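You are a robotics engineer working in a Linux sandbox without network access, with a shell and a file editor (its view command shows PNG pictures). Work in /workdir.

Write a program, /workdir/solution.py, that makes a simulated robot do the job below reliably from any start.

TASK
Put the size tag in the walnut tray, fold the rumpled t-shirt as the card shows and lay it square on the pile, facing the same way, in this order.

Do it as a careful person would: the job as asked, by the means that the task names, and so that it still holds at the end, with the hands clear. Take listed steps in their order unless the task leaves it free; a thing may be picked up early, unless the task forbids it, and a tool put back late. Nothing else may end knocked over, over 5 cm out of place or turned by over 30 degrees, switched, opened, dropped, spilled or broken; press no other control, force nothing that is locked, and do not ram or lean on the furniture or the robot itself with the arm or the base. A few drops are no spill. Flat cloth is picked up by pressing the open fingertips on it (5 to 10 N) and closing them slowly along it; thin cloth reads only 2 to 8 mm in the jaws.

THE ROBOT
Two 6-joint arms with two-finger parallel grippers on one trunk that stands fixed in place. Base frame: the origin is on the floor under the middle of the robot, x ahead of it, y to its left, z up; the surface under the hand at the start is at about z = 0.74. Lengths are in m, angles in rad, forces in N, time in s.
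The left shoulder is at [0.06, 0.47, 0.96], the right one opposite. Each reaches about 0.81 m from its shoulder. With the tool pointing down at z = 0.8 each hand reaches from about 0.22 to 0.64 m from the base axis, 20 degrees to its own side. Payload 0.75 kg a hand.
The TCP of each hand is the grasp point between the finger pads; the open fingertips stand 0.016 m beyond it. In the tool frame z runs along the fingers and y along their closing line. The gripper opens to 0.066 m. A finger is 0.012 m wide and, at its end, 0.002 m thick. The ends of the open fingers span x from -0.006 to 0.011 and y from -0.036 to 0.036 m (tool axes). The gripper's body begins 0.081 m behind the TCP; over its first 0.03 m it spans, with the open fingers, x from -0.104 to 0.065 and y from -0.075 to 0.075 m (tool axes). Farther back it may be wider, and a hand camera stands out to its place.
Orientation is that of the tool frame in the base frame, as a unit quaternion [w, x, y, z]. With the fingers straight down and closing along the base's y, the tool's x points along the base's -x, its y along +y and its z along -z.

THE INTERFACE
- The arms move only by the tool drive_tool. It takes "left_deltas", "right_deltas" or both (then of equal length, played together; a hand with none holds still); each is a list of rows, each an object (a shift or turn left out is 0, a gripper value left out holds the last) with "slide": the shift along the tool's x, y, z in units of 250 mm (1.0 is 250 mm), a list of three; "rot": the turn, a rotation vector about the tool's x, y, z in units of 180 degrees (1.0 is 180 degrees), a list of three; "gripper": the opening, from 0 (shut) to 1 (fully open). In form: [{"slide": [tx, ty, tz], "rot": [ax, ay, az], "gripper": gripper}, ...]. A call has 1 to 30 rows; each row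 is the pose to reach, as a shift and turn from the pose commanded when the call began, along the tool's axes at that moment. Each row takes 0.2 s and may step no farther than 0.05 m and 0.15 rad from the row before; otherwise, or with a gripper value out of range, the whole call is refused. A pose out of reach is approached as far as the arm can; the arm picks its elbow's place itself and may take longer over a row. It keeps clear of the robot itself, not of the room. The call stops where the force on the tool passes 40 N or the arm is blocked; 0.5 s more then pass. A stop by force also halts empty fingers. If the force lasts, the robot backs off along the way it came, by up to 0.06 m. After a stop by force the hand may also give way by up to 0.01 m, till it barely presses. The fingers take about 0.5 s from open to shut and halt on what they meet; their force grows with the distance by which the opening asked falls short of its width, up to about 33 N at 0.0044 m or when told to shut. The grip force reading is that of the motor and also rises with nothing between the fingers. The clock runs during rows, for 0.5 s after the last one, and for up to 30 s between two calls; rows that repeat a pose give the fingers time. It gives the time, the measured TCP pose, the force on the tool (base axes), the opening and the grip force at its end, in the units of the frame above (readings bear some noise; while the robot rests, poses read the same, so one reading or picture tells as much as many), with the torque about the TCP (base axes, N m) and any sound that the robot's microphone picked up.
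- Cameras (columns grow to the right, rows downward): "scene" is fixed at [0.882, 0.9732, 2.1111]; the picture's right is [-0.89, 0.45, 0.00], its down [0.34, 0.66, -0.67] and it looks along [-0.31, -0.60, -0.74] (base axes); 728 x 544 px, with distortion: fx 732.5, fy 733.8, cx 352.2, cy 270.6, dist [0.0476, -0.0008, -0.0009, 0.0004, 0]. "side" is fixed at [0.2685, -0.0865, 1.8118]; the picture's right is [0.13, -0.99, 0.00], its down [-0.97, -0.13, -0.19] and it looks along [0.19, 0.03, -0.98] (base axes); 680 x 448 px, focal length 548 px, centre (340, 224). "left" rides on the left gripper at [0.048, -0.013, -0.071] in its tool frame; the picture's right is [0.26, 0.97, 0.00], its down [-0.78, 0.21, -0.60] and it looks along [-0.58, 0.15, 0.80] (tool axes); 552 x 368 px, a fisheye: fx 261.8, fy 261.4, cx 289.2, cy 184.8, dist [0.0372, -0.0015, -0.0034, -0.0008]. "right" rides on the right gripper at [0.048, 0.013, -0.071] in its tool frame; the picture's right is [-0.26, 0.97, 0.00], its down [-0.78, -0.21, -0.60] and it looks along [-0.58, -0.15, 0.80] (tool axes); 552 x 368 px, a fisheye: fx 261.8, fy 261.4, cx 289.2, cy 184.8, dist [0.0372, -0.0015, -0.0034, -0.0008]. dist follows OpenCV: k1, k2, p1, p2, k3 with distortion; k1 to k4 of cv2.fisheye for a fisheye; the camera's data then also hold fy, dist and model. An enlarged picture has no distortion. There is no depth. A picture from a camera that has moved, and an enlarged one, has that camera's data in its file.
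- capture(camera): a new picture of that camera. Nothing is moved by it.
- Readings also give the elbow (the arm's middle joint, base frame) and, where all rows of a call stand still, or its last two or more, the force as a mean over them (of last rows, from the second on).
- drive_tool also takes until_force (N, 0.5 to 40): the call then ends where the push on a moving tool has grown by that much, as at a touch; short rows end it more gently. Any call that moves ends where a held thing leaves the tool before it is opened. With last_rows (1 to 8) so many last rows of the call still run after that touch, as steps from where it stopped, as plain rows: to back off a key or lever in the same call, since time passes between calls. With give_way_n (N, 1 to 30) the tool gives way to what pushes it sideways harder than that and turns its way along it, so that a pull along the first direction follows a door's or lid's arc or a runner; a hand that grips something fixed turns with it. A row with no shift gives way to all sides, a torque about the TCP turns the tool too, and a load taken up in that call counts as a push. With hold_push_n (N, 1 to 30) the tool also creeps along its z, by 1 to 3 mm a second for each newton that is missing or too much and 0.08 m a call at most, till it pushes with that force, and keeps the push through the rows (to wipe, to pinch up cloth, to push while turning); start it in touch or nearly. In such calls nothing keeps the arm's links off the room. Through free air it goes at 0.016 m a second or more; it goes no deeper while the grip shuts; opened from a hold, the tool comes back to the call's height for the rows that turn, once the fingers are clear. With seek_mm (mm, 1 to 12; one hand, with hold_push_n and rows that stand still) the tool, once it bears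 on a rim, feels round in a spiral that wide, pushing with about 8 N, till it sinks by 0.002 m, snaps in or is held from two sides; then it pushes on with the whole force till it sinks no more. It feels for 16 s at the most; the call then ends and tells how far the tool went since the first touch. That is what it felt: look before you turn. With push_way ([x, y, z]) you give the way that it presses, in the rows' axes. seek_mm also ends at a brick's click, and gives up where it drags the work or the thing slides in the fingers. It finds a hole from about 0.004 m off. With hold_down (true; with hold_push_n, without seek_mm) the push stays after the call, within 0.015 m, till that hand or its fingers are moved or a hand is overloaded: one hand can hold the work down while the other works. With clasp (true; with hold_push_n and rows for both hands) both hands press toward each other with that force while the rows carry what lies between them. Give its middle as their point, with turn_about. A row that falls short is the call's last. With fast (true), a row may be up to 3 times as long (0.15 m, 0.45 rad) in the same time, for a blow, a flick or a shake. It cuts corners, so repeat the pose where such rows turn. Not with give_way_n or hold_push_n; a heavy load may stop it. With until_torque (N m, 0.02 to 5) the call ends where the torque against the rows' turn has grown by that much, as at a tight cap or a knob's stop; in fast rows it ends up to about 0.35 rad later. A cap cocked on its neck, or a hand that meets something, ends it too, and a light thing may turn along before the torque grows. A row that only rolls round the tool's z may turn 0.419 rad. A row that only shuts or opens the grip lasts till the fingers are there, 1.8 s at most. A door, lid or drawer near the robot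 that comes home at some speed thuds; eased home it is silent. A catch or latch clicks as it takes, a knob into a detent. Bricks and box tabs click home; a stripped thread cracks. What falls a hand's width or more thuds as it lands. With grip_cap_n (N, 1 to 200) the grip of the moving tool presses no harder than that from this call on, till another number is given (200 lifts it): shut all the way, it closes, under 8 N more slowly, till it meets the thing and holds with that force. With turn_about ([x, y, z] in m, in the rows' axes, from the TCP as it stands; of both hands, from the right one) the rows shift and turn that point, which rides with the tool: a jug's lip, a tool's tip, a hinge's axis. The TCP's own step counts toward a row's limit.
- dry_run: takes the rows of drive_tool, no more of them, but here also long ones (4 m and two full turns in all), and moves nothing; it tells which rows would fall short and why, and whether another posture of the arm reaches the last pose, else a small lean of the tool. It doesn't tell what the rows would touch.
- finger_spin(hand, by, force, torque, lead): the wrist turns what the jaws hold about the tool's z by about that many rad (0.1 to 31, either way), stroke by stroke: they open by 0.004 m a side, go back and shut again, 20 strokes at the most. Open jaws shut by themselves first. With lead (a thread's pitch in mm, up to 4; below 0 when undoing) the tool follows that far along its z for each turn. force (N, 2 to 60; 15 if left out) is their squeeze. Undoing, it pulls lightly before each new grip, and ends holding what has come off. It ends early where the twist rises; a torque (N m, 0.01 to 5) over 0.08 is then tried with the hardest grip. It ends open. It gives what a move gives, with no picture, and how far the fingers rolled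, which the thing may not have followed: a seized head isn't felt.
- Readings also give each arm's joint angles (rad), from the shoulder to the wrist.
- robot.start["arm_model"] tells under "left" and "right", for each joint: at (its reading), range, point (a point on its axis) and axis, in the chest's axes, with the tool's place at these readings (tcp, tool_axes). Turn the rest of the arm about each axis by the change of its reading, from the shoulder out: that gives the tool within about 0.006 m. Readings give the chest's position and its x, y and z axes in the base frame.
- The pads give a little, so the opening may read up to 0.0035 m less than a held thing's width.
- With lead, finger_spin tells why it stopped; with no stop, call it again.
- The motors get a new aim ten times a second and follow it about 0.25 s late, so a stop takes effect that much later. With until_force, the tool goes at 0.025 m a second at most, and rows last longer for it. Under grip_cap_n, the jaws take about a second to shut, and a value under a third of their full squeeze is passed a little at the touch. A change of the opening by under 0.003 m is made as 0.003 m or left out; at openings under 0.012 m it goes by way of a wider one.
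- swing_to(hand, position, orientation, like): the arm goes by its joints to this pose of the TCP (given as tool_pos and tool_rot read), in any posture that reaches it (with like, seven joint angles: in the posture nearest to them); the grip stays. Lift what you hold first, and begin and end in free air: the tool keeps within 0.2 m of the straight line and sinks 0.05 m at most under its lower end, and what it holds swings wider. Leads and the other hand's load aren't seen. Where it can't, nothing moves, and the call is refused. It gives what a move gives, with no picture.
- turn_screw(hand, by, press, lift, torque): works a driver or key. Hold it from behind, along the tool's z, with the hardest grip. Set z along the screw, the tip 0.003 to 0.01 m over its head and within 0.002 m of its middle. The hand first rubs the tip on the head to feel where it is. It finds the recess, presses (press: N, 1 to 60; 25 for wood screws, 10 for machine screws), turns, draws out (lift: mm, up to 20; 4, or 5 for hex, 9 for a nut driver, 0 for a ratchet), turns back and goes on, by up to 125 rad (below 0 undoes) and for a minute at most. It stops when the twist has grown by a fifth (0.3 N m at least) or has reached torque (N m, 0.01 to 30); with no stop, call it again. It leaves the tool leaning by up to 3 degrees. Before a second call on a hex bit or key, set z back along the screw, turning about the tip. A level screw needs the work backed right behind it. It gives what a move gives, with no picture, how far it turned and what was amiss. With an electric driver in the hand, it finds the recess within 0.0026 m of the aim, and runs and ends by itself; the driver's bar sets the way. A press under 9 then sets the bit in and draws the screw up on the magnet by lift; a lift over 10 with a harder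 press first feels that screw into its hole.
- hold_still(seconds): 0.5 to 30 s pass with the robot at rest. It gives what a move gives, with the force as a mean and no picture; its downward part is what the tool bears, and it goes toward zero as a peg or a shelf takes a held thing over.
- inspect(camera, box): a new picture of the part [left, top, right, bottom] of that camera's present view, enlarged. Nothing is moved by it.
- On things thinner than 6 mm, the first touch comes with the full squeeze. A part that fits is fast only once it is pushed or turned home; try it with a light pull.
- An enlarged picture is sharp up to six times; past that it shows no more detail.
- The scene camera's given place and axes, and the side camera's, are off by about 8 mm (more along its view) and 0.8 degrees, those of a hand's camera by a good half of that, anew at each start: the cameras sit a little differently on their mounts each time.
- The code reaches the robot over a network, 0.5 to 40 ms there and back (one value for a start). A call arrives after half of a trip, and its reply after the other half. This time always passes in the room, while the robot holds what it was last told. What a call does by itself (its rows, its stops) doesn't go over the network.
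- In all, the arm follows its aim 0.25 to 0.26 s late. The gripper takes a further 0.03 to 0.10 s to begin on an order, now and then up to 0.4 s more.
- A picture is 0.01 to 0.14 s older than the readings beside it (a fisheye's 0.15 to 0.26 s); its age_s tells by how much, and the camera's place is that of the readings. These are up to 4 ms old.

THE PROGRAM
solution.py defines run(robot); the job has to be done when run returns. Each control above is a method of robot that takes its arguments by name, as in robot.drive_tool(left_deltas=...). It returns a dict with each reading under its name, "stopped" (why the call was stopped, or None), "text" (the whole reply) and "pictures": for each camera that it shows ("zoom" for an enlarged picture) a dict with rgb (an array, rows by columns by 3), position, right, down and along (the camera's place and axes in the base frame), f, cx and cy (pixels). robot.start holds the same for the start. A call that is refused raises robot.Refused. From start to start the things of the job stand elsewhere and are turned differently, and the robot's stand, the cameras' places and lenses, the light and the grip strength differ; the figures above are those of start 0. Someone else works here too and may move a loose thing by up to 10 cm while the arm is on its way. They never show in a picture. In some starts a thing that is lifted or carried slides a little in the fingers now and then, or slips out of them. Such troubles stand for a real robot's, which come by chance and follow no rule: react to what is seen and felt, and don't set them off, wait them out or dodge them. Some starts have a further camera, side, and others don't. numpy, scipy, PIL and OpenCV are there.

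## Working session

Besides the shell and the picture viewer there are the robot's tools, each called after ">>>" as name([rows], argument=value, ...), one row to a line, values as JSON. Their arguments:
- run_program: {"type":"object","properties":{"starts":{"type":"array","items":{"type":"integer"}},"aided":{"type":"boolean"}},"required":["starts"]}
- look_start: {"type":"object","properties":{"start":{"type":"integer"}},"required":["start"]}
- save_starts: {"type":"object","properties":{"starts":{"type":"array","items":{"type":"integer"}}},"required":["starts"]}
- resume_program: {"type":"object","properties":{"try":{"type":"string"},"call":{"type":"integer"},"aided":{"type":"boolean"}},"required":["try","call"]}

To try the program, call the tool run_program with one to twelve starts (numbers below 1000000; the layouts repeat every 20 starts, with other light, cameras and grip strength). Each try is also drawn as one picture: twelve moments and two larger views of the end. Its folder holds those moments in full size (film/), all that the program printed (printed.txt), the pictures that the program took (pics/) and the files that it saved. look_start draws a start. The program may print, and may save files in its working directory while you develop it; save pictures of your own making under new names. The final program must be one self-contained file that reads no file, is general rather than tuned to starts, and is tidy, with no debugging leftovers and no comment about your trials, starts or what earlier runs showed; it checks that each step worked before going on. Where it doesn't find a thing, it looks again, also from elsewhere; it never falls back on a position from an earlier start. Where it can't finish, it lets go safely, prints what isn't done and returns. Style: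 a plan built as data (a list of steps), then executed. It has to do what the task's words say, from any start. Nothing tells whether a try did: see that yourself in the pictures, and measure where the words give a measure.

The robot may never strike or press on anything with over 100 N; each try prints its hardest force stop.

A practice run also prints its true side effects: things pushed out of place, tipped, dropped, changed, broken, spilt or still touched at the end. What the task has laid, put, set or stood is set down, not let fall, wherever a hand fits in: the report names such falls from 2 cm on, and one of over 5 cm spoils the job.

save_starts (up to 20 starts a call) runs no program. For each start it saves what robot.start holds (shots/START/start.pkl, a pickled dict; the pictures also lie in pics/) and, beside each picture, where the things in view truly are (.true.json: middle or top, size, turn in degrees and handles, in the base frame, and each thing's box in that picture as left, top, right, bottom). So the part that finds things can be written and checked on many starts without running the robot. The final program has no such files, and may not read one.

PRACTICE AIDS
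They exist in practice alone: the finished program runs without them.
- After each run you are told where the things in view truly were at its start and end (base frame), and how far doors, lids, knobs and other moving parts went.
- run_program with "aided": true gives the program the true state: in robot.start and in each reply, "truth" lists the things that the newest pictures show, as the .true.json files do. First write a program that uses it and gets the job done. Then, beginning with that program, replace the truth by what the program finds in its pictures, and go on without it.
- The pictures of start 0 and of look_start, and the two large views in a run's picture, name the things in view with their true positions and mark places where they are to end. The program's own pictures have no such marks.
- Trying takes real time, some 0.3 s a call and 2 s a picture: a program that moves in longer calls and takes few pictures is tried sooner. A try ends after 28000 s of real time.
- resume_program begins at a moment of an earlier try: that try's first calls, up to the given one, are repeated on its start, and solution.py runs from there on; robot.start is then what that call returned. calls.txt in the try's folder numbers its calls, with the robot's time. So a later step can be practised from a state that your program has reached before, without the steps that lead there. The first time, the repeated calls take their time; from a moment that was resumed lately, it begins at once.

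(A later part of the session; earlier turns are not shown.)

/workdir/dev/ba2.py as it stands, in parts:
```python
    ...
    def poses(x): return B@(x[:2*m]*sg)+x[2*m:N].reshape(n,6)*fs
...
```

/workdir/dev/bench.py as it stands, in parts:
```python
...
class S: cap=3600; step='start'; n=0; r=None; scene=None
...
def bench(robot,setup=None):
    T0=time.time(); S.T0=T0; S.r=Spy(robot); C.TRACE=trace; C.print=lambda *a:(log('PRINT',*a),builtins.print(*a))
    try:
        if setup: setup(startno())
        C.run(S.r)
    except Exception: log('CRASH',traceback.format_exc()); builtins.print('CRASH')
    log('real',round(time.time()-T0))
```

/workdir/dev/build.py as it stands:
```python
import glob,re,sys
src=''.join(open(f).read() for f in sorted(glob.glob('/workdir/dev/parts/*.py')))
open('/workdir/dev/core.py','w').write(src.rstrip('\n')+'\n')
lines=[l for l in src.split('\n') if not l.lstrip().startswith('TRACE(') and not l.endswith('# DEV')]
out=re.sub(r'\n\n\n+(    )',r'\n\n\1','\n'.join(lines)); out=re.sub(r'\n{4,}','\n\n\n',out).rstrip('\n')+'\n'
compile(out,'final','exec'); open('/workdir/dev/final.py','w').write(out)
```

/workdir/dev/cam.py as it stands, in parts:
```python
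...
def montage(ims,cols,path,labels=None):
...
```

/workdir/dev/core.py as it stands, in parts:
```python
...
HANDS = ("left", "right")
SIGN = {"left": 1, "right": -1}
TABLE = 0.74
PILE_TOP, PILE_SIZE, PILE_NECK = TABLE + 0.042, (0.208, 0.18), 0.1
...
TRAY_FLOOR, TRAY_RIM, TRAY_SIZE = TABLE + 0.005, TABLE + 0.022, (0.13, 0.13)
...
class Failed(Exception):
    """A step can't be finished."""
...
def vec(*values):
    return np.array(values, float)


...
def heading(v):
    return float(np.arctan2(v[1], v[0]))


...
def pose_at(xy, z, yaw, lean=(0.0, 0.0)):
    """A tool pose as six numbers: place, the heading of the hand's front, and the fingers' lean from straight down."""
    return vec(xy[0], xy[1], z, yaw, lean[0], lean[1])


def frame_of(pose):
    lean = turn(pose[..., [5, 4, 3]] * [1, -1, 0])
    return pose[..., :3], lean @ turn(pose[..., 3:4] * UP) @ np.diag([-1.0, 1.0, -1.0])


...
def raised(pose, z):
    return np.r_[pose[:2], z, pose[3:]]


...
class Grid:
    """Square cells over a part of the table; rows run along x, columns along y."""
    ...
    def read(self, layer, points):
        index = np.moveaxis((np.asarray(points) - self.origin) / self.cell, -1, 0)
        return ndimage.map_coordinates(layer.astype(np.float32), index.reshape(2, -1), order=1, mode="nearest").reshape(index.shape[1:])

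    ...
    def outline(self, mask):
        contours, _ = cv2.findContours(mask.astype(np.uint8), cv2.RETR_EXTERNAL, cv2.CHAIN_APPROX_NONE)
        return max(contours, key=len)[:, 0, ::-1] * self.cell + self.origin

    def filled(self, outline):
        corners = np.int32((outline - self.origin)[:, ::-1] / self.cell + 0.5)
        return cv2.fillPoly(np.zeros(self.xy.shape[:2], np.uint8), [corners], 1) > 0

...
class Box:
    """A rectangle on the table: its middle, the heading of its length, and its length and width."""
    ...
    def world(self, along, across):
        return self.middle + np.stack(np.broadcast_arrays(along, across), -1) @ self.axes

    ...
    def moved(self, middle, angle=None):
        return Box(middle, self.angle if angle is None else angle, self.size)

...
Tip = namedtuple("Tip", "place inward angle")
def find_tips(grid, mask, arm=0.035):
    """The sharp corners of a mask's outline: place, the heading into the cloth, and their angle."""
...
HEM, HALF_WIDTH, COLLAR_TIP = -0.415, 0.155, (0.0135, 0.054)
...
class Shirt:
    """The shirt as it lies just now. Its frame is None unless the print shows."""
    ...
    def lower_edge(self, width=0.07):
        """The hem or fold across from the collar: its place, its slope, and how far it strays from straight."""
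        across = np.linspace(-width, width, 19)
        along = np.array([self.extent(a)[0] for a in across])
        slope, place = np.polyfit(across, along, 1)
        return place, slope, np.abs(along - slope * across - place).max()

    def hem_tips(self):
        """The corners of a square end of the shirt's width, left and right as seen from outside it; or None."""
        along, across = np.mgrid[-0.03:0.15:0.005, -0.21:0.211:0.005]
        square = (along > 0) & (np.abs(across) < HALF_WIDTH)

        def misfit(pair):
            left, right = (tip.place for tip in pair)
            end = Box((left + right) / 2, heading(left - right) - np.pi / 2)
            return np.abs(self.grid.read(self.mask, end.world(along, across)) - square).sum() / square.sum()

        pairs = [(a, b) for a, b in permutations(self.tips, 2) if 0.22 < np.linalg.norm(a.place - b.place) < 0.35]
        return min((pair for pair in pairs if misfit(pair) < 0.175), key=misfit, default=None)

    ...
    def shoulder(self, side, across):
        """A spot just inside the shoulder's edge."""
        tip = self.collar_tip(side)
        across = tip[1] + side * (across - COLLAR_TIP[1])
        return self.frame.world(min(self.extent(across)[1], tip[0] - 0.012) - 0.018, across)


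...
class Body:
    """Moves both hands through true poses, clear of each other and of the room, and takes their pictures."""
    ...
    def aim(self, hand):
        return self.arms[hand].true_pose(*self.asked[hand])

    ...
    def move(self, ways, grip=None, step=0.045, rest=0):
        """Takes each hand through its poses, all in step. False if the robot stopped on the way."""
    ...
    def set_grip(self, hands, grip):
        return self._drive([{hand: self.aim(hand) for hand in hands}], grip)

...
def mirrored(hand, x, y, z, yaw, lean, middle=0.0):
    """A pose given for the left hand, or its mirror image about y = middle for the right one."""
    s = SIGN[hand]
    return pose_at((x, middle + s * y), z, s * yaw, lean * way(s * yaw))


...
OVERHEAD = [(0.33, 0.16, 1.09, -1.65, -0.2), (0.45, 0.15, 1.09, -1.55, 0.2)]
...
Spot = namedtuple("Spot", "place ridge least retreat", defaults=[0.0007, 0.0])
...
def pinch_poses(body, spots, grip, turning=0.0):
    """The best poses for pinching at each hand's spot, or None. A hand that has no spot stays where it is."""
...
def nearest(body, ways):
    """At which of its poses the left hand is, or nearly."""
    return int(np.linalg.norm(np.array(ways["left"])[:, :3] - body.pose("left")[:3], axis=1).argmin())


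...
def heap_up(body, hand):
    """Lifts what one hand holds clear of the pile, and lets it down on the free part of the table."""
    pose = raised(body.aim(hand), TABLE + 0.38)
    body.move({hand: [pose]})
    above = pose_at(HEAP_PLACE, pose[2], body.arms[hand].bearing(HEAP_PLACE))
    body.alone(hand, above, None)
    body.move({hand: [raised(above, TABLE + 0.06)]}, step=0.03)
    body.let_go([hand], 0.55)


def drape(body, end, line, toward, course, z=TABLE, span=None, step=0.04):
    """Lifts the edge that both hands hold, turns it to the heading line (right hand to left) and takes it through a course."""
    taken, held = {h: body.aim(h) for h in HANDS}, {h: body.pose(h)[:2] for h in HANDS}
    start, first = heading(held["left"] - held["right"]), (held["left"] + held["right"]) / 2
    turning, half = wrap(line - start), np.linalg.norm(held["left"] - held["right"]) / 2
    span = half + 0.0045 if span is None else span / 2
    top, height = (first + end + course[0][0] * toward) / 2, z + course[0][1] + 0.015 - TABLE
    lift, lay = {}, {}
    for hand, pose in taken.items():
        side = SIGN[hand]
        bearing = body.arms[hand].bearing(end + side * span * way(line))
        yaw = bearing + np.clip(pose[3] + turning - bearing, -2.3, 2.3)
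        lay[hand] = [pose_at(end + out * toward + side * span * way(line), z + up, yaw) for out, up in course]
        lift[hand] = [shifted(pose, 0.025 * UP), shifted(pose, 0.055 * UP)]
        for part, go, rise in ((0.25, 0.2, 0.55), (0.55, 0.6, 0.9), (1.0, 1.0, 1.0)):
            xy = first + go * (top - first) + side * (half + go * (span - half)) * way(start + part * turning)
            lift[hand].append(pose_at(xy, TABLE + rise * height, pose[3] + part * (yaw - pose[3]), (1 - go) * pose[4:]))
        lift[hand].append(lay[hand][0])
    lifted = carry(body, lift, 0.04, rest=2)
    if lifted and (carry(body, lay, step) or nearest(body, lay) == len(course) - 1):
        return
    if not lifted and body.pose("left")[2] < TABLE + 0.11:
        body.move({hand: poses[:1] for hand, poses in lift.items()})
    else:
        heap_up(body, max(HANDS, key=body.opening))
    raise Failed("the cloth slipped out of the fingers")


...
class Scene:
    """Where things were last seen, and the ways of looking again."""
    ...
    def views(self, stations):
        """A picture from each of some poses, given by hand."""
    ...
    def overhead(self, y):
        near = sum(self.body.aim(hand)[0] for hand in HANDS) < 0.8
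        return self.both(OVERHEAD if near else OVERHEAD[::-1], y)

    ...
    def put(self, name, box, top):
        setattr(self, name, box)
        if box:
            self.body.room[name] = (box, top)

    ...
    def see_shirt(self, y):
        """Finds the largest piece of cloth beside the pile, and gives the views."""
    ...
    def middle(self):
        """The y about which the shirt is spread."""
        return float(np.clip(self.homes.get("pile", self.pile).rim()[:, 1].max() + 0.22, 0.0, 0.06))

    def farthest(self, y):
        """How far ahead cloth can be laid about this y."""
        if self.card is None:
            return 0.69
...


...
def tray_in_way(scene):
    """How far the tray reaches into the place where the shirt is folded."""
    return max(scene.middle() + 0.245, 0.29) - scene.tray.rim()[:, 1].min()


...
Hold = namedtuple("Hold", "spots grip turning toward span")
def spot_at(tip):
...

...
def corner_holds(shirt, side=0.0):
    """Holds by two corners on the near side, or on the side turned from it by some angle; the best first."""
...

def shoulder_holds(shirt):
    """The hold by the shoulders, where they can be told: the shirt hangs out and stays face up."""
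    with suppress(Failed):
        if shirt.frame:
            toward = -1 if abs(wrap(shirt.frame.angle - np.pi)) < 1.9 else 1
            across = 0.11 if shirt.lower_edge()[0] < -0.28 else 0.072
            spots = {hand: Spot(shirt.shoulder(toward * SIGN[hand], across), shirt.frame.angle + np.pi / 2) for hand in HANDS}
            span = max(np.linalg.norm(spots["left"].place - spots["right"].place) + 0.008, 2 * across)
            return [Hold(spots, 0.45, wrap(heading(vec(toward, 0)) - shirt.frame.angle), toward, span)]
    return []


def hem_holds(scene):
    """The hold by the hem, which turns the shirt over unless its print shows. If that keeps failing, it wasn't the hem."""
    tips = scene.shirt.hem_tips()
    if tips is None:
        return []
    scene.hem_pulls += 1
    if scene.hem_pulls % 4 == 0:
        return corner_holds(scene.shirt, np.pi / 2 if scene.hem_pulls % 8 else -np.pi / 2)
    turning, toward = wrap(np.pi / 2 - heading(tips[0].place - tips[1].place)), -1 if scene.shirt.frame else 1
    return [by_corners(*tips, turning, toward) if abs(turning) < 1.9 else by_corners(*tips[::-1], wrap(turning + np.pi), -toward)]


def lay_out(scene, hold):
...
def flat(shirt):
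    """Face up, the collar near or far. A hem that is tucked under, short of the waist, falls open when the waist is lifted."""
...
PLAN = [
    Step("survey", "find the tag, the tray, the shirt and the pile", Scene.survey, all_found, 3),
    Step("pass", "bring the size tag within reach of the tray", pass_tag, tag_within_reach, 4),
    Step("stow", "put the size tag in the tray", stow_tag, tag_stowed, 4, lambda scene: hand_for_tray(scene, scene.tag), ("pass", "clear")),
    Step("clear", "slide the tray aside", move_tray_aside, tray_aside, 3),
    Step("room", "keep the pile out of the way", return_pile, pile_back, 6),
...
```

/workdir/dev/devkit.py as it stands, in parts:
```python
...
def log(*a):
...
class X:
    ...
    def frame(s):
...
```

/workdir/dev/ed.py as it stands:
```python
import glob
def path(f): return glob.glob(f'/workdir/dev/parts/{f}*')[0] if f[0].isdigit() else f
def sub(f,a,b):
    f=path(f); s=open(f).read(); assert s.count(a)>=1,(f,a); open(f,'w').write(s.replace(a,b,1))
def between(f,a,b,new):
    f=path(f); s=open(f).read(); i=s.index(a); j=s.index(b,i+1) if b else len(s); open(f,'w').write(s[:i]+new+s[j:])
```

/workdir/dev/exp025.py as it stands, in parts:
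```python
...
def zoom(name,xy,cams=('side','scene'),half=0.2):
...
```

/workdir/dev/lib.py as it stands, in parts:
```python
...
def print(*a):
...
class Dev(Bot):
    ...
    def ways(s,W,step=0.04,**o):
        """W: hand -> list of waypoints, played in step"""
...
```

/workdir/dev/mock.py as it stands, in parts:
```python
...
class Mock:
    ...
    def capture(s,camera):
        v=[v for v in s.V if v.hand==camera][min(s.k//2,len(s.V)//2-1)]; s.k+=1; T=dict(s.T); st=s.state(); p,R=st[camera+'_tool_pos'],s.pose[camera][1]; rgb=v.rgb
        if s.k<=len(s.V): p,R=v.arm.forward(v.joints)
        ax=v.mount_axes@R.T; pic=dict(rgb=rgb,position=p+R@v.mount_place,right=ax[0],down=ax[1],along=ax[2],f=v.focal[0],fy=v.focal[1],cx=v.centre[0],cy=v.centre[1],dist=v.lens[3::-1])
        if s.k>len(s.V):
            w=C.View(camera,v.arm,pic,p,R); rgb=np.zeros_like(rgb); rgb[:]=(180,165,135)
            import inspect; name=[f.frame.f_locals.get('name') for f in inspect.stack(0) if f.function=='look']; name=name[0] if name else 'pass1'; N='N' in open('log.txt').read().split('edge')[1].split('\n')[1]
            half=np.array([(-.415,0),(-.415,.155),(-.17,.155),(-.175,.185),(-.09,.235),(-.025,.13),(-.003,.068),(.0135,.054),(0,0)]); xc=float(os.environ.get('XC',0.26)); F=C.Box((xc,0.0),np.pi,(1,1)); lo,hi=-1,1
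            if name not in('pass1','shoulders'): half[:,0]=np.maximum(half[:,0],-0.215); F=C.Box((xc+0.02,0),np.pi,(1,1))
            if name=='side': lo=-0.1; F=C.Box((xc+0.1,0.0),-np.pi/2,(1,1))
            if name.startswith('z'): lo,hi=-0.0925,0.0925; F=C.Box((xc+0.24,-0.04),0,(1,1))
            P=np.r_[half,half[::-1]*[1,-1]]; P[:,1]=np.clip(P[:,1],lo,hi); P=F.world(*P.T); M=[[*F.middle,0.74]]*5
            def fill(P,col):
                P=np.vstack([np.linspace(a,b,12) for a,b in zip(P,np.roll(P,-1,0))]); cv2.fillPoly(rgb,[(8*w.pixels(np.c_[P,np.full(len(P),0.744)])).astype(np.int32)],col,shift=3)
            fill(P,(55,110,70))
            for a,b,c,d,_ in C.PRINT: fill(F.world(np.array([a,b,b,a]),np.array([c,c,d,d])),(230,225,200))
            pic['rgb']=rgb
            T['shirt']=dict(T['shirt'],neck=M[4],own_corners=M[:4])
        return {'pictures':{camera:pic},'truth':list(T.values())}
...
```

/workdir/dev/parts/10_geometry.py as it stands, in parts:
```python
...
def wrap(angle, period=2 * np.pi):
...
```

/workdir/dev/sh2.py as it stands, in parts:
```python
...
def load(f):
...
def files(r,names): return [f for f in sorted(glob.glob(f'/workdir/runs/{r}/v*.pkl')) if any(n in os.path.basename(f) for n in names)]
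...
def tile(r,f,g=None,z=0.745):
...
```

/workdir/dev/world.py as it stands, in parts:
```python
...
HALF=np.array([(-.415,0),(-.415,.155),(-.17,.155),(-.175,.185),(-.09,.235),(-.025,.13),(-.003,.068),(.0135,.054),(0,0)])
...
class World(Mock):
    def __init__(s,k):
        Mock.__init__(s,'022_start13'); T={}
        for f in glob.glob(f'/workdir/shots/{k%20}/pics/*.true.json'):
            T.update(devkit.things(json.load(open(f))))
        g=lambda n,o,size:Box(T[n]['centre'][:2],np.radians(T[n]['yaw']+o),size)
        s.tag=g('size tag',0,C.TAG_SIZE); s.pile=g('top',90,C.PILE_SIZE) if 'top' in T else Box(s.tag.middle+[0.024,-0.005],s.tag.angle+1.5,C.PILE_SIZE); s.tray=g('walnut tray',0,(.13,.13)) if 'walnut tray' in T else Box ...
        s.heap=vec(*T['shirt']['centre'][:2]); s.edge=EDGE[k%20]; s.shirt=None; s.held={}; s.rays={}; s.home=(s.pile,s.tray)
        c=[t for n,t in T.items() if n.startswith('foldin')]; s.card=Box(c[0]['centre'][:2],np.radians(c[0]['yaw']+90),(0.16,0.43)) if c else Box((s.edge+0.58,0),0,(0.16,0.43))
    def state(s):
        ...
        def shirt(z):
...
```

```bash
cd /workdir/dev; cat > /tmp/kin.py <<'EOF'
import re,sys,pickle,numpy as np,core as C,copy
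from core import *
from mock import Mock
from world import HALF
C.TRACE=lambda *a:LOG.append(a)
M0=Mock('022_start13')
def boxes(l): return [Box(list(map(float,m[0].split())),np.radians(float(m[1])),list(map(float,m[2].split()))) for m in re.findall(r'Box\(\[([^\]]*)\], ([-\d.]+), \[([^\]]*)\]\)',l)]
def scene_of(sv):
    m=copy.copy(M0); m.pose={h:frame_of(mirrored(h,*OVERHEAD[1])) for h in HANDS}; m.g=dict(M0.g); m.start=m.state(); s=Scene(Body(m)); B=boxes(sv); s.edge=float(sv.split()[1])
    s.card=B[0] if len(B)==4 else None; s.put('pile',B[-3],PILE_TOP); t=B[-2]; s.put('tray',t,TRAY_RIM)
    if tray_in_way(s)>0: s.put('tray',t.moved(vec(np.clip(t.middle[0],0.38,0.5),t.middle[1]+tray_in_way(s)+0.025)),TRAY_RIM)
    if s.card:
        for height in (0.05,0.12,0.19,0.265):
            back=0.56*(height-0.05); s.body.room['card',height]=(Box(s.card.world(back/2,0),s.card.angle,(0.2-back,max(s.card.size[1],0.43))),TABLE+height)
    return s
def synth(F,length,lo=-1):
    s=Shirt.__new__(Shirt); s.grid=Grid((0.14,0.82),(-0.42,0.44)); H=HALF.copy(); H[:,0]=np.maximum(H[:,0],-length); P=np.r_[H,H[::-1]*[1,-1]]; P[:,1]=np.maximum(P[:,1],lo)
    s.mask=s.grid.filled(F.world(*P.T)); s.outline=s.grid.outline(s.mask); s.frame=F; s.match,s.distortion=0.9,0.05; s.tips=find_tips(s.grid,s.mask); return s
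def tryit(f,*a):
    try: f(*a); return 'ok'
    except (Failed,M0.Refused) as e: return 'FAIL '+str(e)[:95]
if sys.argv[1]=='cache':
    last=None
    for k,m,sh,T,im,sv,t in pickle.load(open(sys.argv[2],'rb')):
        c=np.array(T['own_corners'])[:2,:2]
        if last is not None and np.abs(c-last).max()<0.005: continue
        last=c; LOG=[]; s=scene_of(sv); sh.tips=[Tip(*x) for x in sh.tips]; s.shirt=sh
        if sh.frame and tryit(flat,sh)=='ok' and flat(sh): print(k,m[:3],'flat'); continue
        r=tryit(spread,s); h=[a for a in LOG if a[0]=='corners']; ht=sh.hem_tips()
        if h: H=h[0][2]; kind='shoulders' if H.grip==0.45 else 'hem' if ht and {tuple(spot_at(x).place) for x in ht}=={tuple(x.place) for x in H.spots.values()} else 'corner'
        print(k,m[:3],'F' if sh.frame else '-','H' if ht else '-',f'{kind} turn {H.turning:.1f} to {H.toward}' if h else 'draw_in',r)
else:
    import glob
    SV={}
    for f in sorted(glob.glob('/workdir/runs/0[23][890]_start*/log.txt')):
        l=[x for x in open(f) if x.startswith('survey ')]
        if l: SV[int(f.split('start')[1].split('/')[0])%20]=l[-1]
    for k in map(int,sys.argv[2:]):
        if k not in SV: continue
        LOG=[]; s=scene_of(SV[k]); y=s.middle(); far=min(s.farthest(y),0.68); x=max(0.25,far-0.39,s.edge+0.05); out=[]
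        xa=max(min(s.farthest(y),0.655),s.edge+0.39)
        s.shirt=synth(Box((xa-0.39,y),np.pi),0.40); s.shirt.frame=None; out.append(tryit(spread,s)); out.append(str([(a[2].toward) for a in LOG if a[0]=='corners']))
        s=scene_of(SV[k]); s.shirt=synth(Box((x+0.39,y),0.05),0.41); out.append(tryit(fold_hem,s))
        s=scene_of(SV[k]); s.shirt=synth(Box((max(0.31,s.edge+0.04)+0.19,y),0.05),0.203); out.append(tryit(fold_side,s))
        LOG=[]; s=scene_of(SV[k]); s.shirt=synth(Box((max(0.31,s.edge+0.04)+0.19,y),0.05),0.203); out.append(tryit(spread,s)); out.append(str([(a[2].toward,a[2].grip) for a in LOG if a[0]=='corners']))
        print(k,s.edge,out,flush=True)
EOF
export PYTHONPATH=.:$PYTHONPATH OMP_NUM_THREADS=1; (python3 /tmp/kin.py cache /tmp/c1.pk > /tmp/k1.txt 2>&1 &) ; python3 /tmp/kin.py cache /tmp/c2.pk > /tmp/k2.txt 2>&1; sleep 15; cat /tmp/k1.txt /tmp/k2.txt | paste - - | cut -c1-230
```

```text
220 v05 - - corner turn -0.0 to 1 ok	220 v06 flat
220 v17 - - corner turn -0.0 to 1 ok	220 v20 - - corner turn -0.0 to 1 ok
220 v21 - - corner turn -0.0 to 1 ok	220 v22 - - corner turn -0.0 to 1 ok
220 v23 - H hem turn -1.7 to 1 ok	220 v24 F - shoulders turn 1.3 to -1 ok
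220 v25 flat	221 v04 - - corner turn -0.0 to 1 ok
221 v05 F H shoulders turn -0.2 to -1 ok	221 v06 flat
221 v16 - - corner turn -0.0 to 1 ok	221 v17 - - corner turn -0.0 to 1 ok
221 v18 - - corner turn -0.0 to 1 ok	221 v19 - - corner turn -0.0 to 1 ok
221 v20 F - shoulders turn -0.5 to -1 ok	221 v21 - H hem turn 0.0 to -1 ok
221 v22 - H hem turn -0.2 to 1 ok	221 v23 flat
226 v06 - - corner turn -0.0 to 1 ok	226 v07 flat
226 v16 - - corner turn -0.0 to 1 ok	226 v17 - - corner turn -0.0 to 1 ok
226 v18 - - corner turn -0.0 to 1 ok	226 v19 - H hem turn -0.0 to 1 ok
226 v20 - H hem turn 0.0 to -1 ok	226 v21 - H hem turn 0.0 to 1 ok
226 v22 - H hem turn 0.1 to -1 ok	226 v23 - H hem turn 0.0 to 1 ok
226 v24 - H hem turn 0.1 to -1 ok	226 v25 - H hem turn 0.2 to 1 ok
226 v26 - H hem turn 0.0 to -1 ok	226 v27 - H hem turn 0.1 to 1 ok
226 v29 - H hem turn -0.0 to -1 ok	226 v31 - H hem turn 0.1 to 1 ok
226 v33 - - corner turn -0.0 to 1 ok	226 v36 - H hem turn 0.0 to 1 ok
226 v39 - - corner turn -0.0 to 1 ok	226 v42 - H hem turn 1.6 to 1 ok
226 v49 - H hem turn 1.3 to 1 ok	227 v05 - - corner turn -0.0 to 1 ok
227 v06 flat	227 v16 - - corner turn -0.0 to 1 ok
227 v17 - - corner turn -0.0 to 1 ok	227 v18 - H hem turn 0.2 to -1 ok
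227 v19 - - corner turn -0.0 to 1 ok	227 v20 - - corner turn -0.0 to 1 ok
227 v21 - - corner turn -0.0 to 1 ok	227 v22 - - corner turn -0.0 to 1 ok
227 v23 - - corner turn -0.0 to 1 ok	227 v24 - H hem turn 0.0 to 1 ok
227 v25 - H hem turn 0.0 to -1 ok	227 v26 - H hem turn -0.0 to 1 ok
227 v27 - H hem turn -0.0 to -1 ok	227 v29 - H hem turn 0.0 to 1 ok
227 v31 - H hem turn 0.0 to -1 ok	227 v33 - H hem turn -0.0 to 1 ok
227 v36 - H hem turn -0.0 to -1 ok	227 v39 - H hem turn -0.0 to 1 ok
227 v42 - H hem turn 0.1 to -1 ok	227 v51 - - corner turn -0.0 to 1 ok
229 v04 - - corner turn -0.0 to 1 ok	229 v05 flat
230 v05 - - corner turn -0.0 to 1 ok	230 v06 flat
223 v05 - - corner turn -0.0 to 1 ok	223 v06 flat
232 v05 - - corner turn -0.0 to 1 ok	232 v06 flat
232 v16 - - corner turn -0.0 to 1 ok	232 v17 - H hem turn -0.2 to 1 ok
232 v18 - H hem turn 0.0 to -1 ok	232 v19 - H hem turn -0.0 to 1 ok
232 v20 - H hem turn 0.1 to -1 ok	232 v21 - H hem turn -0.1 to 1 ok
232 v22 - H hem turn -0.0 to -1 ok	232 v23 - H hem turn 0.0 to 1 ok
232 v24 - H hem turn 0.0 to -1 ok	232 v25 F H shoulders turn 0.4 to -1 ok
232 v26 F - shoulders turn -0.5 to 1 ok	232 v27 - - draw_in ok
232 v52 - - corner turn -0.0 to 1 ok	234 v05 - - corner turn -0.0 to 1 ok
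234 v06 flat	234 v08 flat
234 v11 - H hem turn -0.1 to 1 ok	234 v12 flat
235 v05 - - corner turn -0.0 to 1 ok	235 v06 F - shoulders turn -0.2 to -1 ok
235 v07 - H hem turn 0.1 to -1 ok	235 v08 - - corner turn -0.0 to 1 ok
235 v09 F - shoulders turn 1.1 to 1 ok	235 v10 - H hem turn -1.7 to 1 ok
235 v11 - - corner turn -0.0 to 1 ok	235 v12 - H hem turn -1.7 to 1 ok
235 v13 - H hem turn -0.8 to 1 ok	235 v14 - - draw_in ok
235 v16 F H hem turn -1.8 to -1 ok	235 v17 - - corner turn -0.0 to 1 ok
235 v19 F H hem turn -1.7 to -1 ok	235 v21 F - shoulders turn -0.1 to -1 ok
235 v23 - - corner turn -0.0 to 1 ok	235 v26 F H shoulders turn -0.0 to -1 ok
238 v05 - - corner turn -0.0 to 1 ok	238 v06 flat
238 v09 - - corner turn -0.0 to 1 ok	238 v10 - H corner turn -0.0 to 1 ok
238 v11 - - corner turn -0.0 to 1 ok	238 v12 - - corner turn -0.0 to 1 ok
238 v13 - H hem turn 1.5 to 1 ok	238 v14 - - corner turn -0.0 to 1 ok
238 v15 - - draw_in ok	238 v16 - - corner turn -0.0 to 1 ok
238 v17 - - corner turn -0.0 to 1 ok	238 v18 - - corner turn -0.0 to 1 ok
238 v19 - - corner turn -0.0 to 1 ok	238 v20 - - corner turn -0.0 to 1 ok
238 v22 F - shoulders turn 0.9 to -1 ok	238 v24 - - corner turn -0.0 to 1 ok
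238 v26 - - corner turn -0.0 to 1 ok	238 v29 - - corner turn -0.0 to 1 ok
238 v32 - H corner turn -0.0 to 1 ok	238 v42 - - corner turn -0.0 to 1 ok
238 v52 - H hem turn 1.1 to 1 ok	
```

```bash
cd /workdir/dev; export PYTHONPATH=.:$PYTHONPATH OMP_NUM_THREADS=1; (python3 /tmp/kin.py synth 0 1 2 3 4 5 6 7 8 9 10 11 12 13 14 15 16 17 18 19 > /tmp/k1.txt 2>&1 &); cat > /tmp/hem2.py <<'EOF'
from sh2 import *
from itertools import permutations
from core import *
D=pickle.load(open('/tmp/c1.pk','rb'))+pickle.load(open('/tmp/c2.pk','rb'))
U=[];last=None
for d in D:
    c=np.array(d[3]['own_corners'])[:2,:2]
    if last is not None and np.abs(c-last).max()<0.005: continue
    last=c
    if d[2].frame is None: U.append((d[2],c))
al,ac=np.mgrid[-0.0425:0.2:0.005,-0.2125:0.213:0.005]
P=[]
for s,c in U:
    L=[]
    for a,b in permutations(s.tips,2):
        w=np.linalg.norm(a[0]-b[0])
        if 0.22<w<0.35:
            F=Box((a[0]+b[0])/2,heading(a[0]-b[0])-np.pi/2); err=min(max(np.linalg.norm(a[0]-c[i]),np.linalg.norm(b[0]-c[1-i])) for i in (0,1))
            L.append((s.grid.read(s.mask,F.world(al,ac)),err<0.06,w))
    if L: P.append(L)
print(len(U),len(P),sum(any(l[1] for l in L) for L in P))
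for front in (0,-0.005,-0.01):
  for hw in (0.15,0.155):
    for depth in (0.1,0.15,0.2):
        sq=(al>front)&(abs(ac)<hw); use=al<depth
        R=sorted(min((np.abs(m-sq)[use].sum()/sq[use].sum(),ok) for m,ok,w in L) for L in P)
        print(front,hw,depth,' '.join(f"{t}:{sum(ok for e,ok in R if e<t)}/{sum(not ok for e,ok in R if e<t)}" for t in (0.12,0.15,0.175,0.2,0.23,0.26)))
EOF
python3 /tmp/hem2.py; sleep 30; cat /tmp/k1.txt
```

```text
99 84 52
0 0.15 0.1 0.12:13/1 0.15:24/3 0.175:35/6 0.2:38/12 0.23:40/14 0.26:41/18
0 0.15 0.15 0.12:23/2 0.15:41/3 0.175:44/3 0.2:45/8 0.23:45/12 0.26:46/15
0 0.15 0.2 0.12:37/2 0.15:42/2 0.175:43/6 0.2:44/8 0.23:45/10 0.26:45/16
0 0.155 0.1 0.12:18/0 0.15:27/4 0.175:34/8 0.2:38/14 0.23:38/18 0.26:39/21
0 0.155 0.15 0.12:30/1 0.15:38/4 0.175:43/4 0.2:44/11 0.23:44/14 0.26:44/19
0 0.155 0.2 0.12:36/1 0.15:42/4 0.175:43/7 0.2:44/8 0.23:45/13 0.26:45/20
-0.005 0.15 0.1 0.12:34/1 0.15:40/3 0.175:43/4 0.2:46/5 0.23:46/11 0.26:46/13
-0.005 0.15 0.15 0.12:38/1 0.15:44/2 0.175:47/2 0.2:47/5 0.23:48/11 0.26:48/14
-0.005 0.15 0.2 0.12:42/1 0.15:44/2 0.175:45/5 0.2:46/7 0.23:46/9 0.26:46/14
-0.005 0.155 0.1 0.12:36/1 0.15:41/2 0.175:42/3 0.2:43/9 0.23:45/12 0.26:45/16
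-0.005 0.155 0.15 0.12:38/1 0.15:41/3 0.175:45/3 0.2:46/7 0.23:46/14 0.26:47/15
-0.005 0.155 0.2 0.12:39/2 0.15:44/3 0.175:45/6 0.2:45/8 0.23:46/10 0.26:46/17
-0.01 0.15 0.1 0.12:41/1 0.15:42/1 0.175:45/1 0.2:46/5 0.23:47/8 0.26:48/11
-0.01 0.15 0.15 0.12:41/1 0.15:44/1 0.175:45/3 0.2:47/4 0.23:48/8 0.26:48/14
-0.01 0.15 0.2 0.12:42/1 0.15:44/1 0.175:46/3 0.2:46/6 0.23:47/8 0.26:48/12
-0.01 0.155 0.1 0.12:41/1 0.15:41/1 0.175:42/2 0.2:44/6 0.23:46/10 0.26:46/12
-0.01 0.155 0.15 0.12:41/1 0.15:43/2 0.175:44/5 0.2:46/5 0.23:47/12 0.26:48/14
-0.01 0.155 0.2 0.12:41/1 0.15:42/3 0.175:45/4 0.2:45/8 0.23:46/10 0.26:46/16
0 0.19800000000000006 ['ok', '[-1]', 'ok', 'ok', 'ok', '[(1, 0.45)]']
1 0.2460000000000001 ['ok', '[-1]', 'ok', 'ok', 'FAIL no room or reach for the left hand at [0.66 0.11 0.76] and the right hand at [ 0.66 -0.04  0.76', '[(1, 0.45)]']
2 0.18600000000000005 ['ok', '[-1]', 'ok', 'ok', 'FAIL no room or reach for the left hand at [0.66 0.13 0.76] and the right hand at [ 0.66 -0.03  0.76', '[(1, 0.45)]']
3 0.19200000000000006 ['ok', '[-1]', 'ok', 'ok', 'FAIL no room or reach for the left hand at [0.64 0.14 0.76] and the right hand at [ 0.64 -0.02  0.76', '[(1, 0.45)]']
4 0.29400000000000015 ['ok', '[-1]', 'ok', 'ok', 'FAIL no room or reach for the left hand at [0.68 0.08 0.76] and the right hand at [ 0.68 -0.08  0.76', '[(1, 0.45)]']
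```

```bash
cd /workdir/dev; export PYTHONPATH=.:$PYTHONPATH OMP_NUM_THREADS=1; sleep 60; cat /tmp/k1.txt | cut -c1-150; pkill -f kin.py; python3 - <<'EOF'
from ed import *
sub('36','''np.mgrid[-0.03:0.15:0.005, -0.21:0.211:0.005]
        square = (along > 0) & (np.abs(across) < HALF_WIDTH)''','''np.mgrid[-0.0425:0.15:0.005, -0.2125:0.213:0.005]
        square = (along > -0.005) & (np.abs(across) < HALF_WIDTH - 0.005)''')
sub('36','< 0.175)','< 0.18)')
between('70','def shoulder_holds','def hem_holds','''def shoulder_holds(shirt):
    """The hold by the shoulders, where they can be told. It lays the collar near, and turns a shirt over whose collar is far."""
    with suppress(Failed):
        if shirt.frame:
            way_round = -1 if abs(wrap(shirt.frame.angle - np.pi)) < 1.9 else 1
            across = 0.11 if shirt.lower_edge()[0] < -0.28 else 0.072
            spots = {hand: Spot(shirt.shoulder(way_round * SIGN[hand], across), shirt.frame.angle + np.pi / 2) for hand in HANDS}
            span = max(np.linalg.norm(spots["left"].place - spots["right"].place) + 0.008, 2 * across)
            return [Hold(spots, 0.45, wrap(heading(vec(way_round, 0)) - shirt.frame.angle), -1, span)]
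    return []


''')
EOF
python3 build.py
```

```text
0 0.19800000000000006 ['ok', '[-1]', 'ok', 'ok', 'ok', '[(1, 0.45)]']
1 0.2460000000000001 ['ok', '[-1]', 'ok', 'ok', 'FAIL no room or reach for the left hand at [0.66 0.11 0.76] and the right hand at [ 0.66 -0.04  0.76'
2 0.18600000000000005 ['ok', '[-1]', 'ok', 'ok', 'FAIL no room or reach for the left hand at [0.66 0.13 0.76] and the right hand at [ 0.66 -0.03  0.76
3 0.19200000000000006 ['ok', '[-1]', 'ok', 'ok', 'FAIL no room or reach for the left hand at [0.64 0.14 0.76] and the right hand at [ 0.64 -0.02  0.76
4 0.29400000000000015 ['ok', '[-1]', 'ok', 'ok', 'FAIL no room or reach for the left hand at [0.68 0.08 0.76] and the right hand at [ 0.68 -0.08  0.76
5 0.19200000000000006 ['ok', '[-1]', 'ok', 'ok', 'ok', '[(1, 0.45)]']
6 0.17700000000000005 ['ok', '[-1]', 'ok', 'ok', 'ok', '[(1, 0.45)]']
7 0.19800000000000006 ['ok', '[-1]', 'ok', 'ok', 'ok', '[(1, 0.45)]']
8 0.19500000000000006 ['ok', '[-1]', 'ok', 'ok', 'ok', '[(1, 0.45)]']
9 0.29400000000000015 ['ok', '[-1]', 'ok', 'ok', 'FAIL no room or reach for the left hand at [0.68 0.08 0.76] and the right hand at [ 0.68 -0.08  0.76
10 0.29100000000000015 ['ok', '[-1]', 'ok', 'ok', 'FAIL no room or reach for the left hand at [0.68 0.08 0.76] and the right hand at [ 0.68 -0.08  0.7
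11 0.18000000000000005 ['ok', '[-1]', 'ok', 'ok', 'ok', '[(1, 0.45)]']
12 0.2460000000000001 ['ok', '[-1]', 'ok', 'ok', 'ok', '[(1, 0.45)]']
13 0.20400000000000007 ['ok', '[-1]', 'ok', 'ok', 'ok', '[(1, 0.45)]']
14 0.2460000000000001 ['ok', '[-1]', 'ok', 'ok', 'FAIL no room or reach for the left hand at [0.66 0.12 0.76] and the right hand at [ 0.66 -0.03  0.76
15 0.17400000000000004 ['ok', '[-1]', 'ok', 'ok', 'ok', '[(1, 0.45)]']
16 0.20700000000000007 ['ok', '[-1]', 'ok', 'ok', 'ok', '[(1, 0.45)]']
17 0.2460000000000001 ['ok', '[-1]', 'ok', 'ok', 'ok', '[(1, 0.45)]']
18 0.18000000000000005 ['ok', '[-1]', 'ok', 'ok', 'ok', '[(1, 0.45)]']
19 0.29700000000000015 ['ok', '[-1]', 'ok', 'ok', 'FAIL no room or reach for the left hand at [0.69 0.08 0.76] and the right hand at [ 0.69 -0.08  0.7
```

```bash
cd /workdir/dev; export PYTHONPATH=.:$PYTHONPATH OMP_NUM_THREADS=1; python3 - <<'EOF'
from ed import *
between('50','    lifted = carry(body, lift',None,'''    try:
        if not (carry(body, lift, 0.04, rest=2) and (carry(body, lay, step) or nearest(body, lay) == len(course) - 1)):
            raise Failed("the cloth slipped out of the fingers")
    except Failed:
        if np.linalg.norm((body.pose("left") - taken["left"])[:3]) < 0.1:
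            body.move({hand: poses[:1] for hand, poses in lift.items()})
        else:
            heap_up(body, max(HANDS, key=body.opening))
        raise


''')
sub('50','''    pose = raised(body.aim(hand), TABLE + 0.38)
''','''    body.set_grip([other for other in HANDS if other != hand], 0.55)
    pose = raised(body.aim(hand), TABLE + 0.38)
''')
EOF
python3 build.py
cat > exp031.py <<'EOF'
import sys; sys.path.insert(0,'/workdir/dev')
import numpy as np, core as C
from core import *
from bench import bench, S, log
from exp025 import zoom
# start -> (step, which carry of that step (0 lift, 1 lay), poses passed, hand): the wrapper opens that hand once, to practise the recovery
DROP={240:('lay',0,3,'left'),251:('lay',0,5,'left'),247:('lay',1,5,'right'),258:('side',1,3,'right'),244:('side',0,4,'left'),255:('hem',0,4,'right'),242:('spread',0,4,'left'),257:('spread',1,2,'right')}
TURN=(246,249,252,241)
def setup(k):
    if not hasattr(S,'plan0'): S.plan0=list(C.PLAN); S.carry0=C.carry; S.sq0=C.lies_square
    def sq(scene):
        ok=S.sq0(scene); scene.overhead(scene.pile.middle[1]); scene.views([{}]); zoom('laid',scene.pile.middle); return ok
    def park(scene): C.park(scene); scene.views([{'right':pose_at((0.33,-0.1),1.05,0.3)}]); zoom('end',scene.pile.middle)
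    S.ns=0
    def spread(scene):
        C.spread(scene); S.ns+=1
        if k in TURN and S.ns==1:
            for toward in (-1,1):
                scene.see_shirt(scene.middle())
                hold=next((h for h in corner_holds(scene.shirt,np.pi/2) if pinch_poses(scene.body,h.spots,h.grip,h.turning)),None)
                log('TURN',hold)
                if hold: lay_out(scene,hold._replace(toward=toward))
    C.PLAN[:]=[s._replace(check=sq) if s.key=='square' else s._replace(action=park) if s.key=='park' else s._replace(action=spread) if s.key=='spread' else s for s in S.plan0]
    S.nc=0
    def carry(body,ways,step,rest=0):
        d=DROP.get(k)
        if d and S.step==d[0]:
            S.nc+=1
            if S.nc==d[1]+1:
                S.carry0(body,{h:w[:d[2]] for h,w in ways.items()},step)
                log('DROP',d); body.set_grip([d[3]],0.3); body.set_grip([d[3]],0.0); body.state[d[3]+'_opening']=0.0; return False
        return S.carry0(body,ways,step,rest)
    C.carry=carry
S.cap=4500
def run(robot): bench(robot,setup)
EOF
(EXP=exp031 python3 world.py 240 247 246 > /tmp/w1.txt 2>&1 &) ; python3 pk.py 030 'square' 220 221 223 229 230 234 235; grep -E '^(see laid|see pile|push |step|result|along)' ../runs/030_start220/log.txt | tail -32 | cut -c1-250
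```

```text
step side 603.9
result side True
step fetch 660.1
push right Box([ 0.4917 -0.4159], 31.8, [0.208 0.18 ]) [(1, array([ 0.4049, -0.116 , -0.15  ]))] goal Box([ 0.405 -0.116], -17.2, [0.208 0.18 ]) [ 0.5439 -0.5002  0.7639  2.1255 -0.1053  0.17  ] [ 0.3901 -0.2141  0.7639  1.4208  0.0299  0.1978] 1
see pile Box([ 0.3993 -0.1184], -5.3, [0.208 0.18 ]) 0.96 v28_fetch | truth [0.404, -0.118, 0.771] yaw -96.0 tilt 0 [0.41, -0.13, 0.75] yaw -97.0 tilt 0
result fetch False
step fetch 680.2
push right Box([ 0.3993 -0.1184], -5.3, [0.208 0.18 ]) [(3, array([ 0.3934, -0.158 , -0.2045])), (1, array([ 0.405, -0.116, -0.3  ]))] goal Box([ 0.405 -0.116], -17.2, [0.208 0.18 ]) [ 0.4081 -0.0245  0.7637 -1.6633 -0.0139 -0.1494] [ 0.4128 -0.0648 
see pile Box([ 0.3885 -0.1574], -12.3, [0.208 0.18 ]) 0.96 v29_fetch | truth [0.393, -0.158, 0.771] yaw -103.0 tilt 0 [0.4, -0.163, 0.75] yaw -102.0 tilt 0
result fetch False
step fetch 702.0
push right Box([ 0.3885 -0.1574], -12.3, [0.208 0.18 ]) [(1, array([ 0.4005, -0.1147, -0.3   ]))] goal Box([ 0.405 -0.116], -17.2, [0.208 0.18 ]) [ 0.3673 -0.2543  0.7639  1.3556  0.0427  0.1954] [ 0.3712 -0.2095  0.7639  1.2708  0.0591  0.1911] 1
see pile Box([ 0.3985 -0.1159], -15.2, [0.208 0.18 ]) 0.96 v30_fetch | truth [0.403, -0.116, 0.771] yaw -106.0 tilt 0 [0.408, -0.127, 0.75] yaw -106.0 tilt 0
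result fetch True
step lay 720.5
along -0.0982 -0.0077 {'left': Spot(place=array([0.4262, 0.1692]), ridge=-1.5088268901851043, least=0.004, retreat=0.0), 'right': Spot(place=array([0.4351, 0.0255]), ridge=-1.5088268901851043, least=0.0047, retreat=0.016)} [array([0.4266, 0.1664]), a
result lay True
step square 770.9
see laid Shirt(0.90 0.04 Box([ 0.4948 -0.1418], -18.3, [0. 0.]) (array([-0.1902,  0.0668,  0.0048]), [10, 78, 31, -8, -31])) [-0.0001  0.0062] 3.1022310376474906 0.07986340721445555 v32_square | truth own [[0.527, -0.058, 0.791], [0.48, -0.11, 0.785]
result square False
step pile 784.2
push right Box([ 0.3985 -0.1159], -15.2, [0.208 0.18 ]) [(3, array([ 0.4468, -0.4205,  0.4416]))] goal Box([ 0.4948 -0.4129], 25.3, [0.208 0.18 ]) [ 0.4229 -0.0261  0.7634 -1.8358 -0.0183 -0.0676] [ 0.4047 -0.3314  0.7641 -1.1292  0.1795 -0.3797] 70
see pile Box([ 0.4509 -0.4232], 13.6, [0.208 0.18 ]) 0.9 v34_pile | truth [0.538, -0.381, 0.771] yaw -114.0 tilt 0 [0.458, -0.415, 0.75] yaw -67.0 tilt 0
result pile False
step pile 806.8
push right Box([ 0.4509 -0.4232], 13.6, [0.208 0.18 ]) [(0, array([ 0.4934, -0.4087,  0.4179]))] goal Box([ 0.4948 -0.4129], 25.3, [0.208 0.18 ]) [ 0.3392 -0.4502  0.7636  0.2375  0.1166  0.0282] [ 0.3869 -0.456   0.7639  0.4179  0.2011  0.0893] 1
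see pile Box([ 0.4936 -0.4216], 16.2, [0.208 0.18 ]) 0.9 v35_pile | truth [0.578, -0.374, 0.771] yaw -111.0 tilt 0 [0.5, -0.415, 0.75] yaw -65.0 tilt 0
result pile True
step tray 826.3
result tray True
step park 849.7
result park True
```

View /workdir/v/a.png

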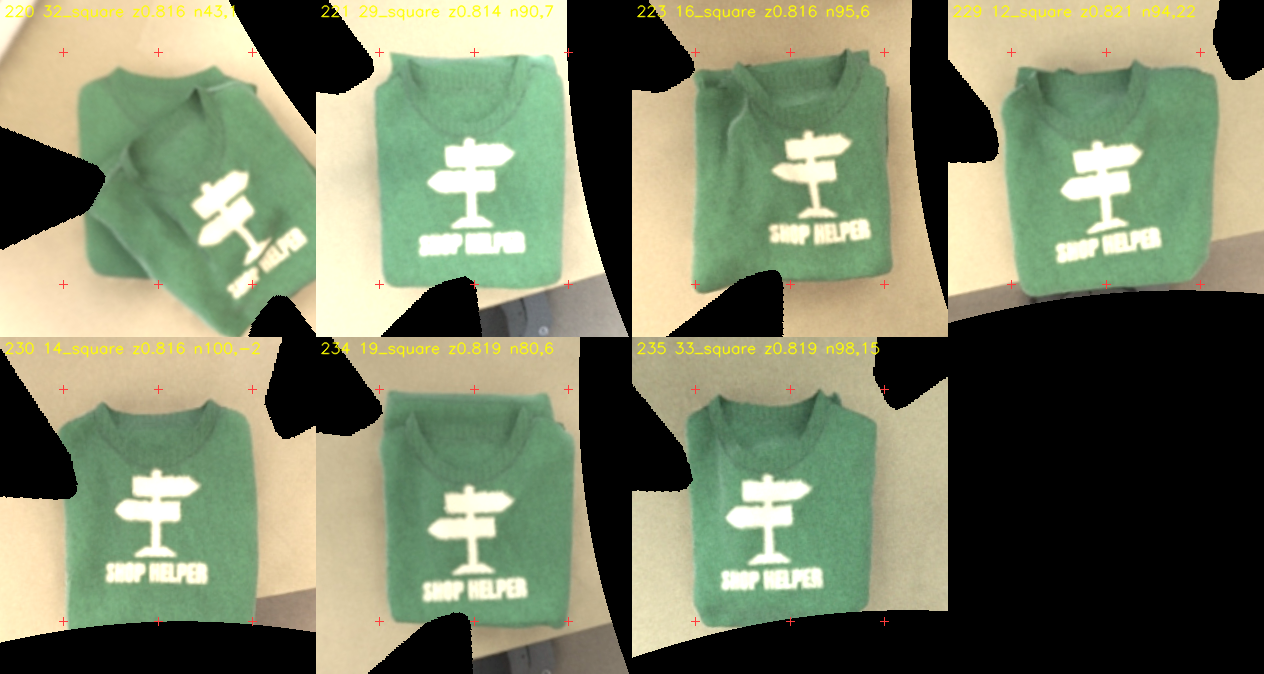

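```bash
cd /workdir/dev; export PYTHONPATH=.:$PYTHONPATH; cat > /tmp/t.py <<'EOF'
from sh2 import *
r='030_start220'; ims=[];lab=[]
for f in files(r,['v12','v13','v30','v31','v32','v33']):
    V,T=load(f); print(os.path.basename(f),[(n,T[n]['centre'],T[n]['yaw']) for n in ('top','bottom') if n in T])
    ims.append(tile(r,f,C.Grid((0.2,0.68),(-0.32,0.3),0.0016),0.77)); lab.append(os.path.basename(f))
montage(ims,3,'/workdir/v/a.png',lab)
EOF
python3 /tmp/t.py; awk '/step lay 720/,/step square/' ../runs/030_start220/log.txt | cut -c1-420; awk '$2>722 && $2<772' ../runs/030_start220/calls.txt | cut -c1-200 | head -40; head -3 ../runs/030_start220/calls.txt
```

```text
v12_lay.pkl [('top', [0.4, -0.115, 0.771], -104.0), ('bottom', [0.407, -0.127, 0.75], -106.0)]
v13_lay.pkl [('top', [0.4, -0.115, 0.771], -104.0), ('bottom', [0.407, -0.127, 0.75], -106.0)]
v30_fetch.pkl [('top', [0.403, -0.116, 0.771], -106.0), ('bottom', [0.408, -0.127, 0.75], -106.0)]
v31_lay.pkl [('top', [0.403, -0.116, 0.771], -106.0), ('bottom', [0.408, -0.127, 0.75], -106.0)]
v32_square.pkl [('top', [0.486, -0.114, 0.771], -148.0), ('bottom', [0.409, -0.127, 0.75], -106.0)]
v33_square.pkl [('top', [0.486, -0.114, 0.771], -148.0), ('bottom', [0.409, -0.127, 0.75], -106.0)]
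step lay 720.5
see shirt Shirt(0.92 0.04 Box([ 0.3432 -0.0163], -86.6, [0. 0.]) (array([-0.2034, -0.0054,  0.0028]), [5, -22, 5, 8, -5])) v31_lay | truth own [[0.455, -0.015, 0.749], [0.317, -0.002, 0.756], [0.351, 0.064, 0.741], [0.571, 0.068, 0.75]] neck [0.347, -0.014, 0.75] top 0.773 corners [[0.25, 0.182, 0.759], [0.265, -0.03, 0.748], [0.579, 0.076, 0.746], [0.525, 0.154, 0.749]]
poses {'left': array([ 0.4259,  0.1724,  0.7569, -1.4876,  0.0166, -0.1993]), 'right': array([ 0.4355,  0.0217,  0.757 , -1.4772, -0.0224,  0.2389])}
press {'left': (array([0.0008, 0.0002, 0.0016]), 0.0036, [-2.3, 1.8, 10.6]), 'right': (array([-0.0001,  0.0013,  0.0054]), 0.0074, [-6.0, -7.6, 13.5])}
pinch 741.6 {'left': (0.0038, array([-0.0002, -0.0019,  0.0017])), 'right': (0.0074, array([0.0007, 0.0029, 0.0056]))}
again {'left': array([ 0.4259,  0.1724,  0.7569, -1.4876,  0.0166, -0.1993])}
press {'left': (array([-0.0011,  0.0015,  0.0012]), 0.0032, [-4.8, 4.9, 11.8])}
press {'left': (array([ 0.0011, -0.0006,  0.001 ]), 0.0037, [-6.6, 6.7, 18.5])}
pinch 748.2 {'left': (0.0042, array([ 0.0007, -0.006 ,  0.0015]))}
along -0.0982 -0.0077 {'left': Spot(place=array([0.4262, 0.1692]), ridge=-1.5088268901851043, least=0.004, retreat=0.0), 'right': Spot(place=array([0.4351, 0.0255]), ridge=-1.5088268901851043, least=0.0047, retreat=0.016)} [array([0.4266, 0.1664]), array([0.4361, 0.0246])]
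carried 6 6 [0.004, 0.0066] {'left': array([ 0.0053,  0.0028, -0.0088,  0.0002,  0.2322, -0.3387]), 'right': array([-0.0028,  0.01  , -0.0271,  0.0054,  0.3763,  0.4001])}
carried 11 11 [0.0036, 0.0064] {'left': array([-0.0016,  0.0038, -0.0188,  0.006 ,  0.162 , -0.0132]), 'right': array([-0.0018, -0.0034, -0.0009,  0.0013, -0.1882,  0.0888])}
result lay True
step square 770.9
454 724.8 s drive_tool
455 724.8 s capture
456 724.8 s capture
457 726.4 s drive_tool
458 726.4 s capture
459 726.4 s capture
460 732.9 s drive_tool
461 734.5 s drive_tool
462 736.1 s drive_tool
463 741.6 s drive_tool
464 742.5 s drive_tool
465 743.5 s drive_tool
466 744.7 s drive_tool
467 745.6 s drive_tool
468 746.3 s drive_tool
469 748.2 s drive_tool
470 753.6 s drive_tool
471 760.7 s drive_tool
472 763.0 s drive_tool
473 768.5 s drive_tool
474 769.6 s drive_tool
475 770.9 s drive_tool
1 2.2 s drive_tool
2 2.2 s capture
3 2.3 s capture
```

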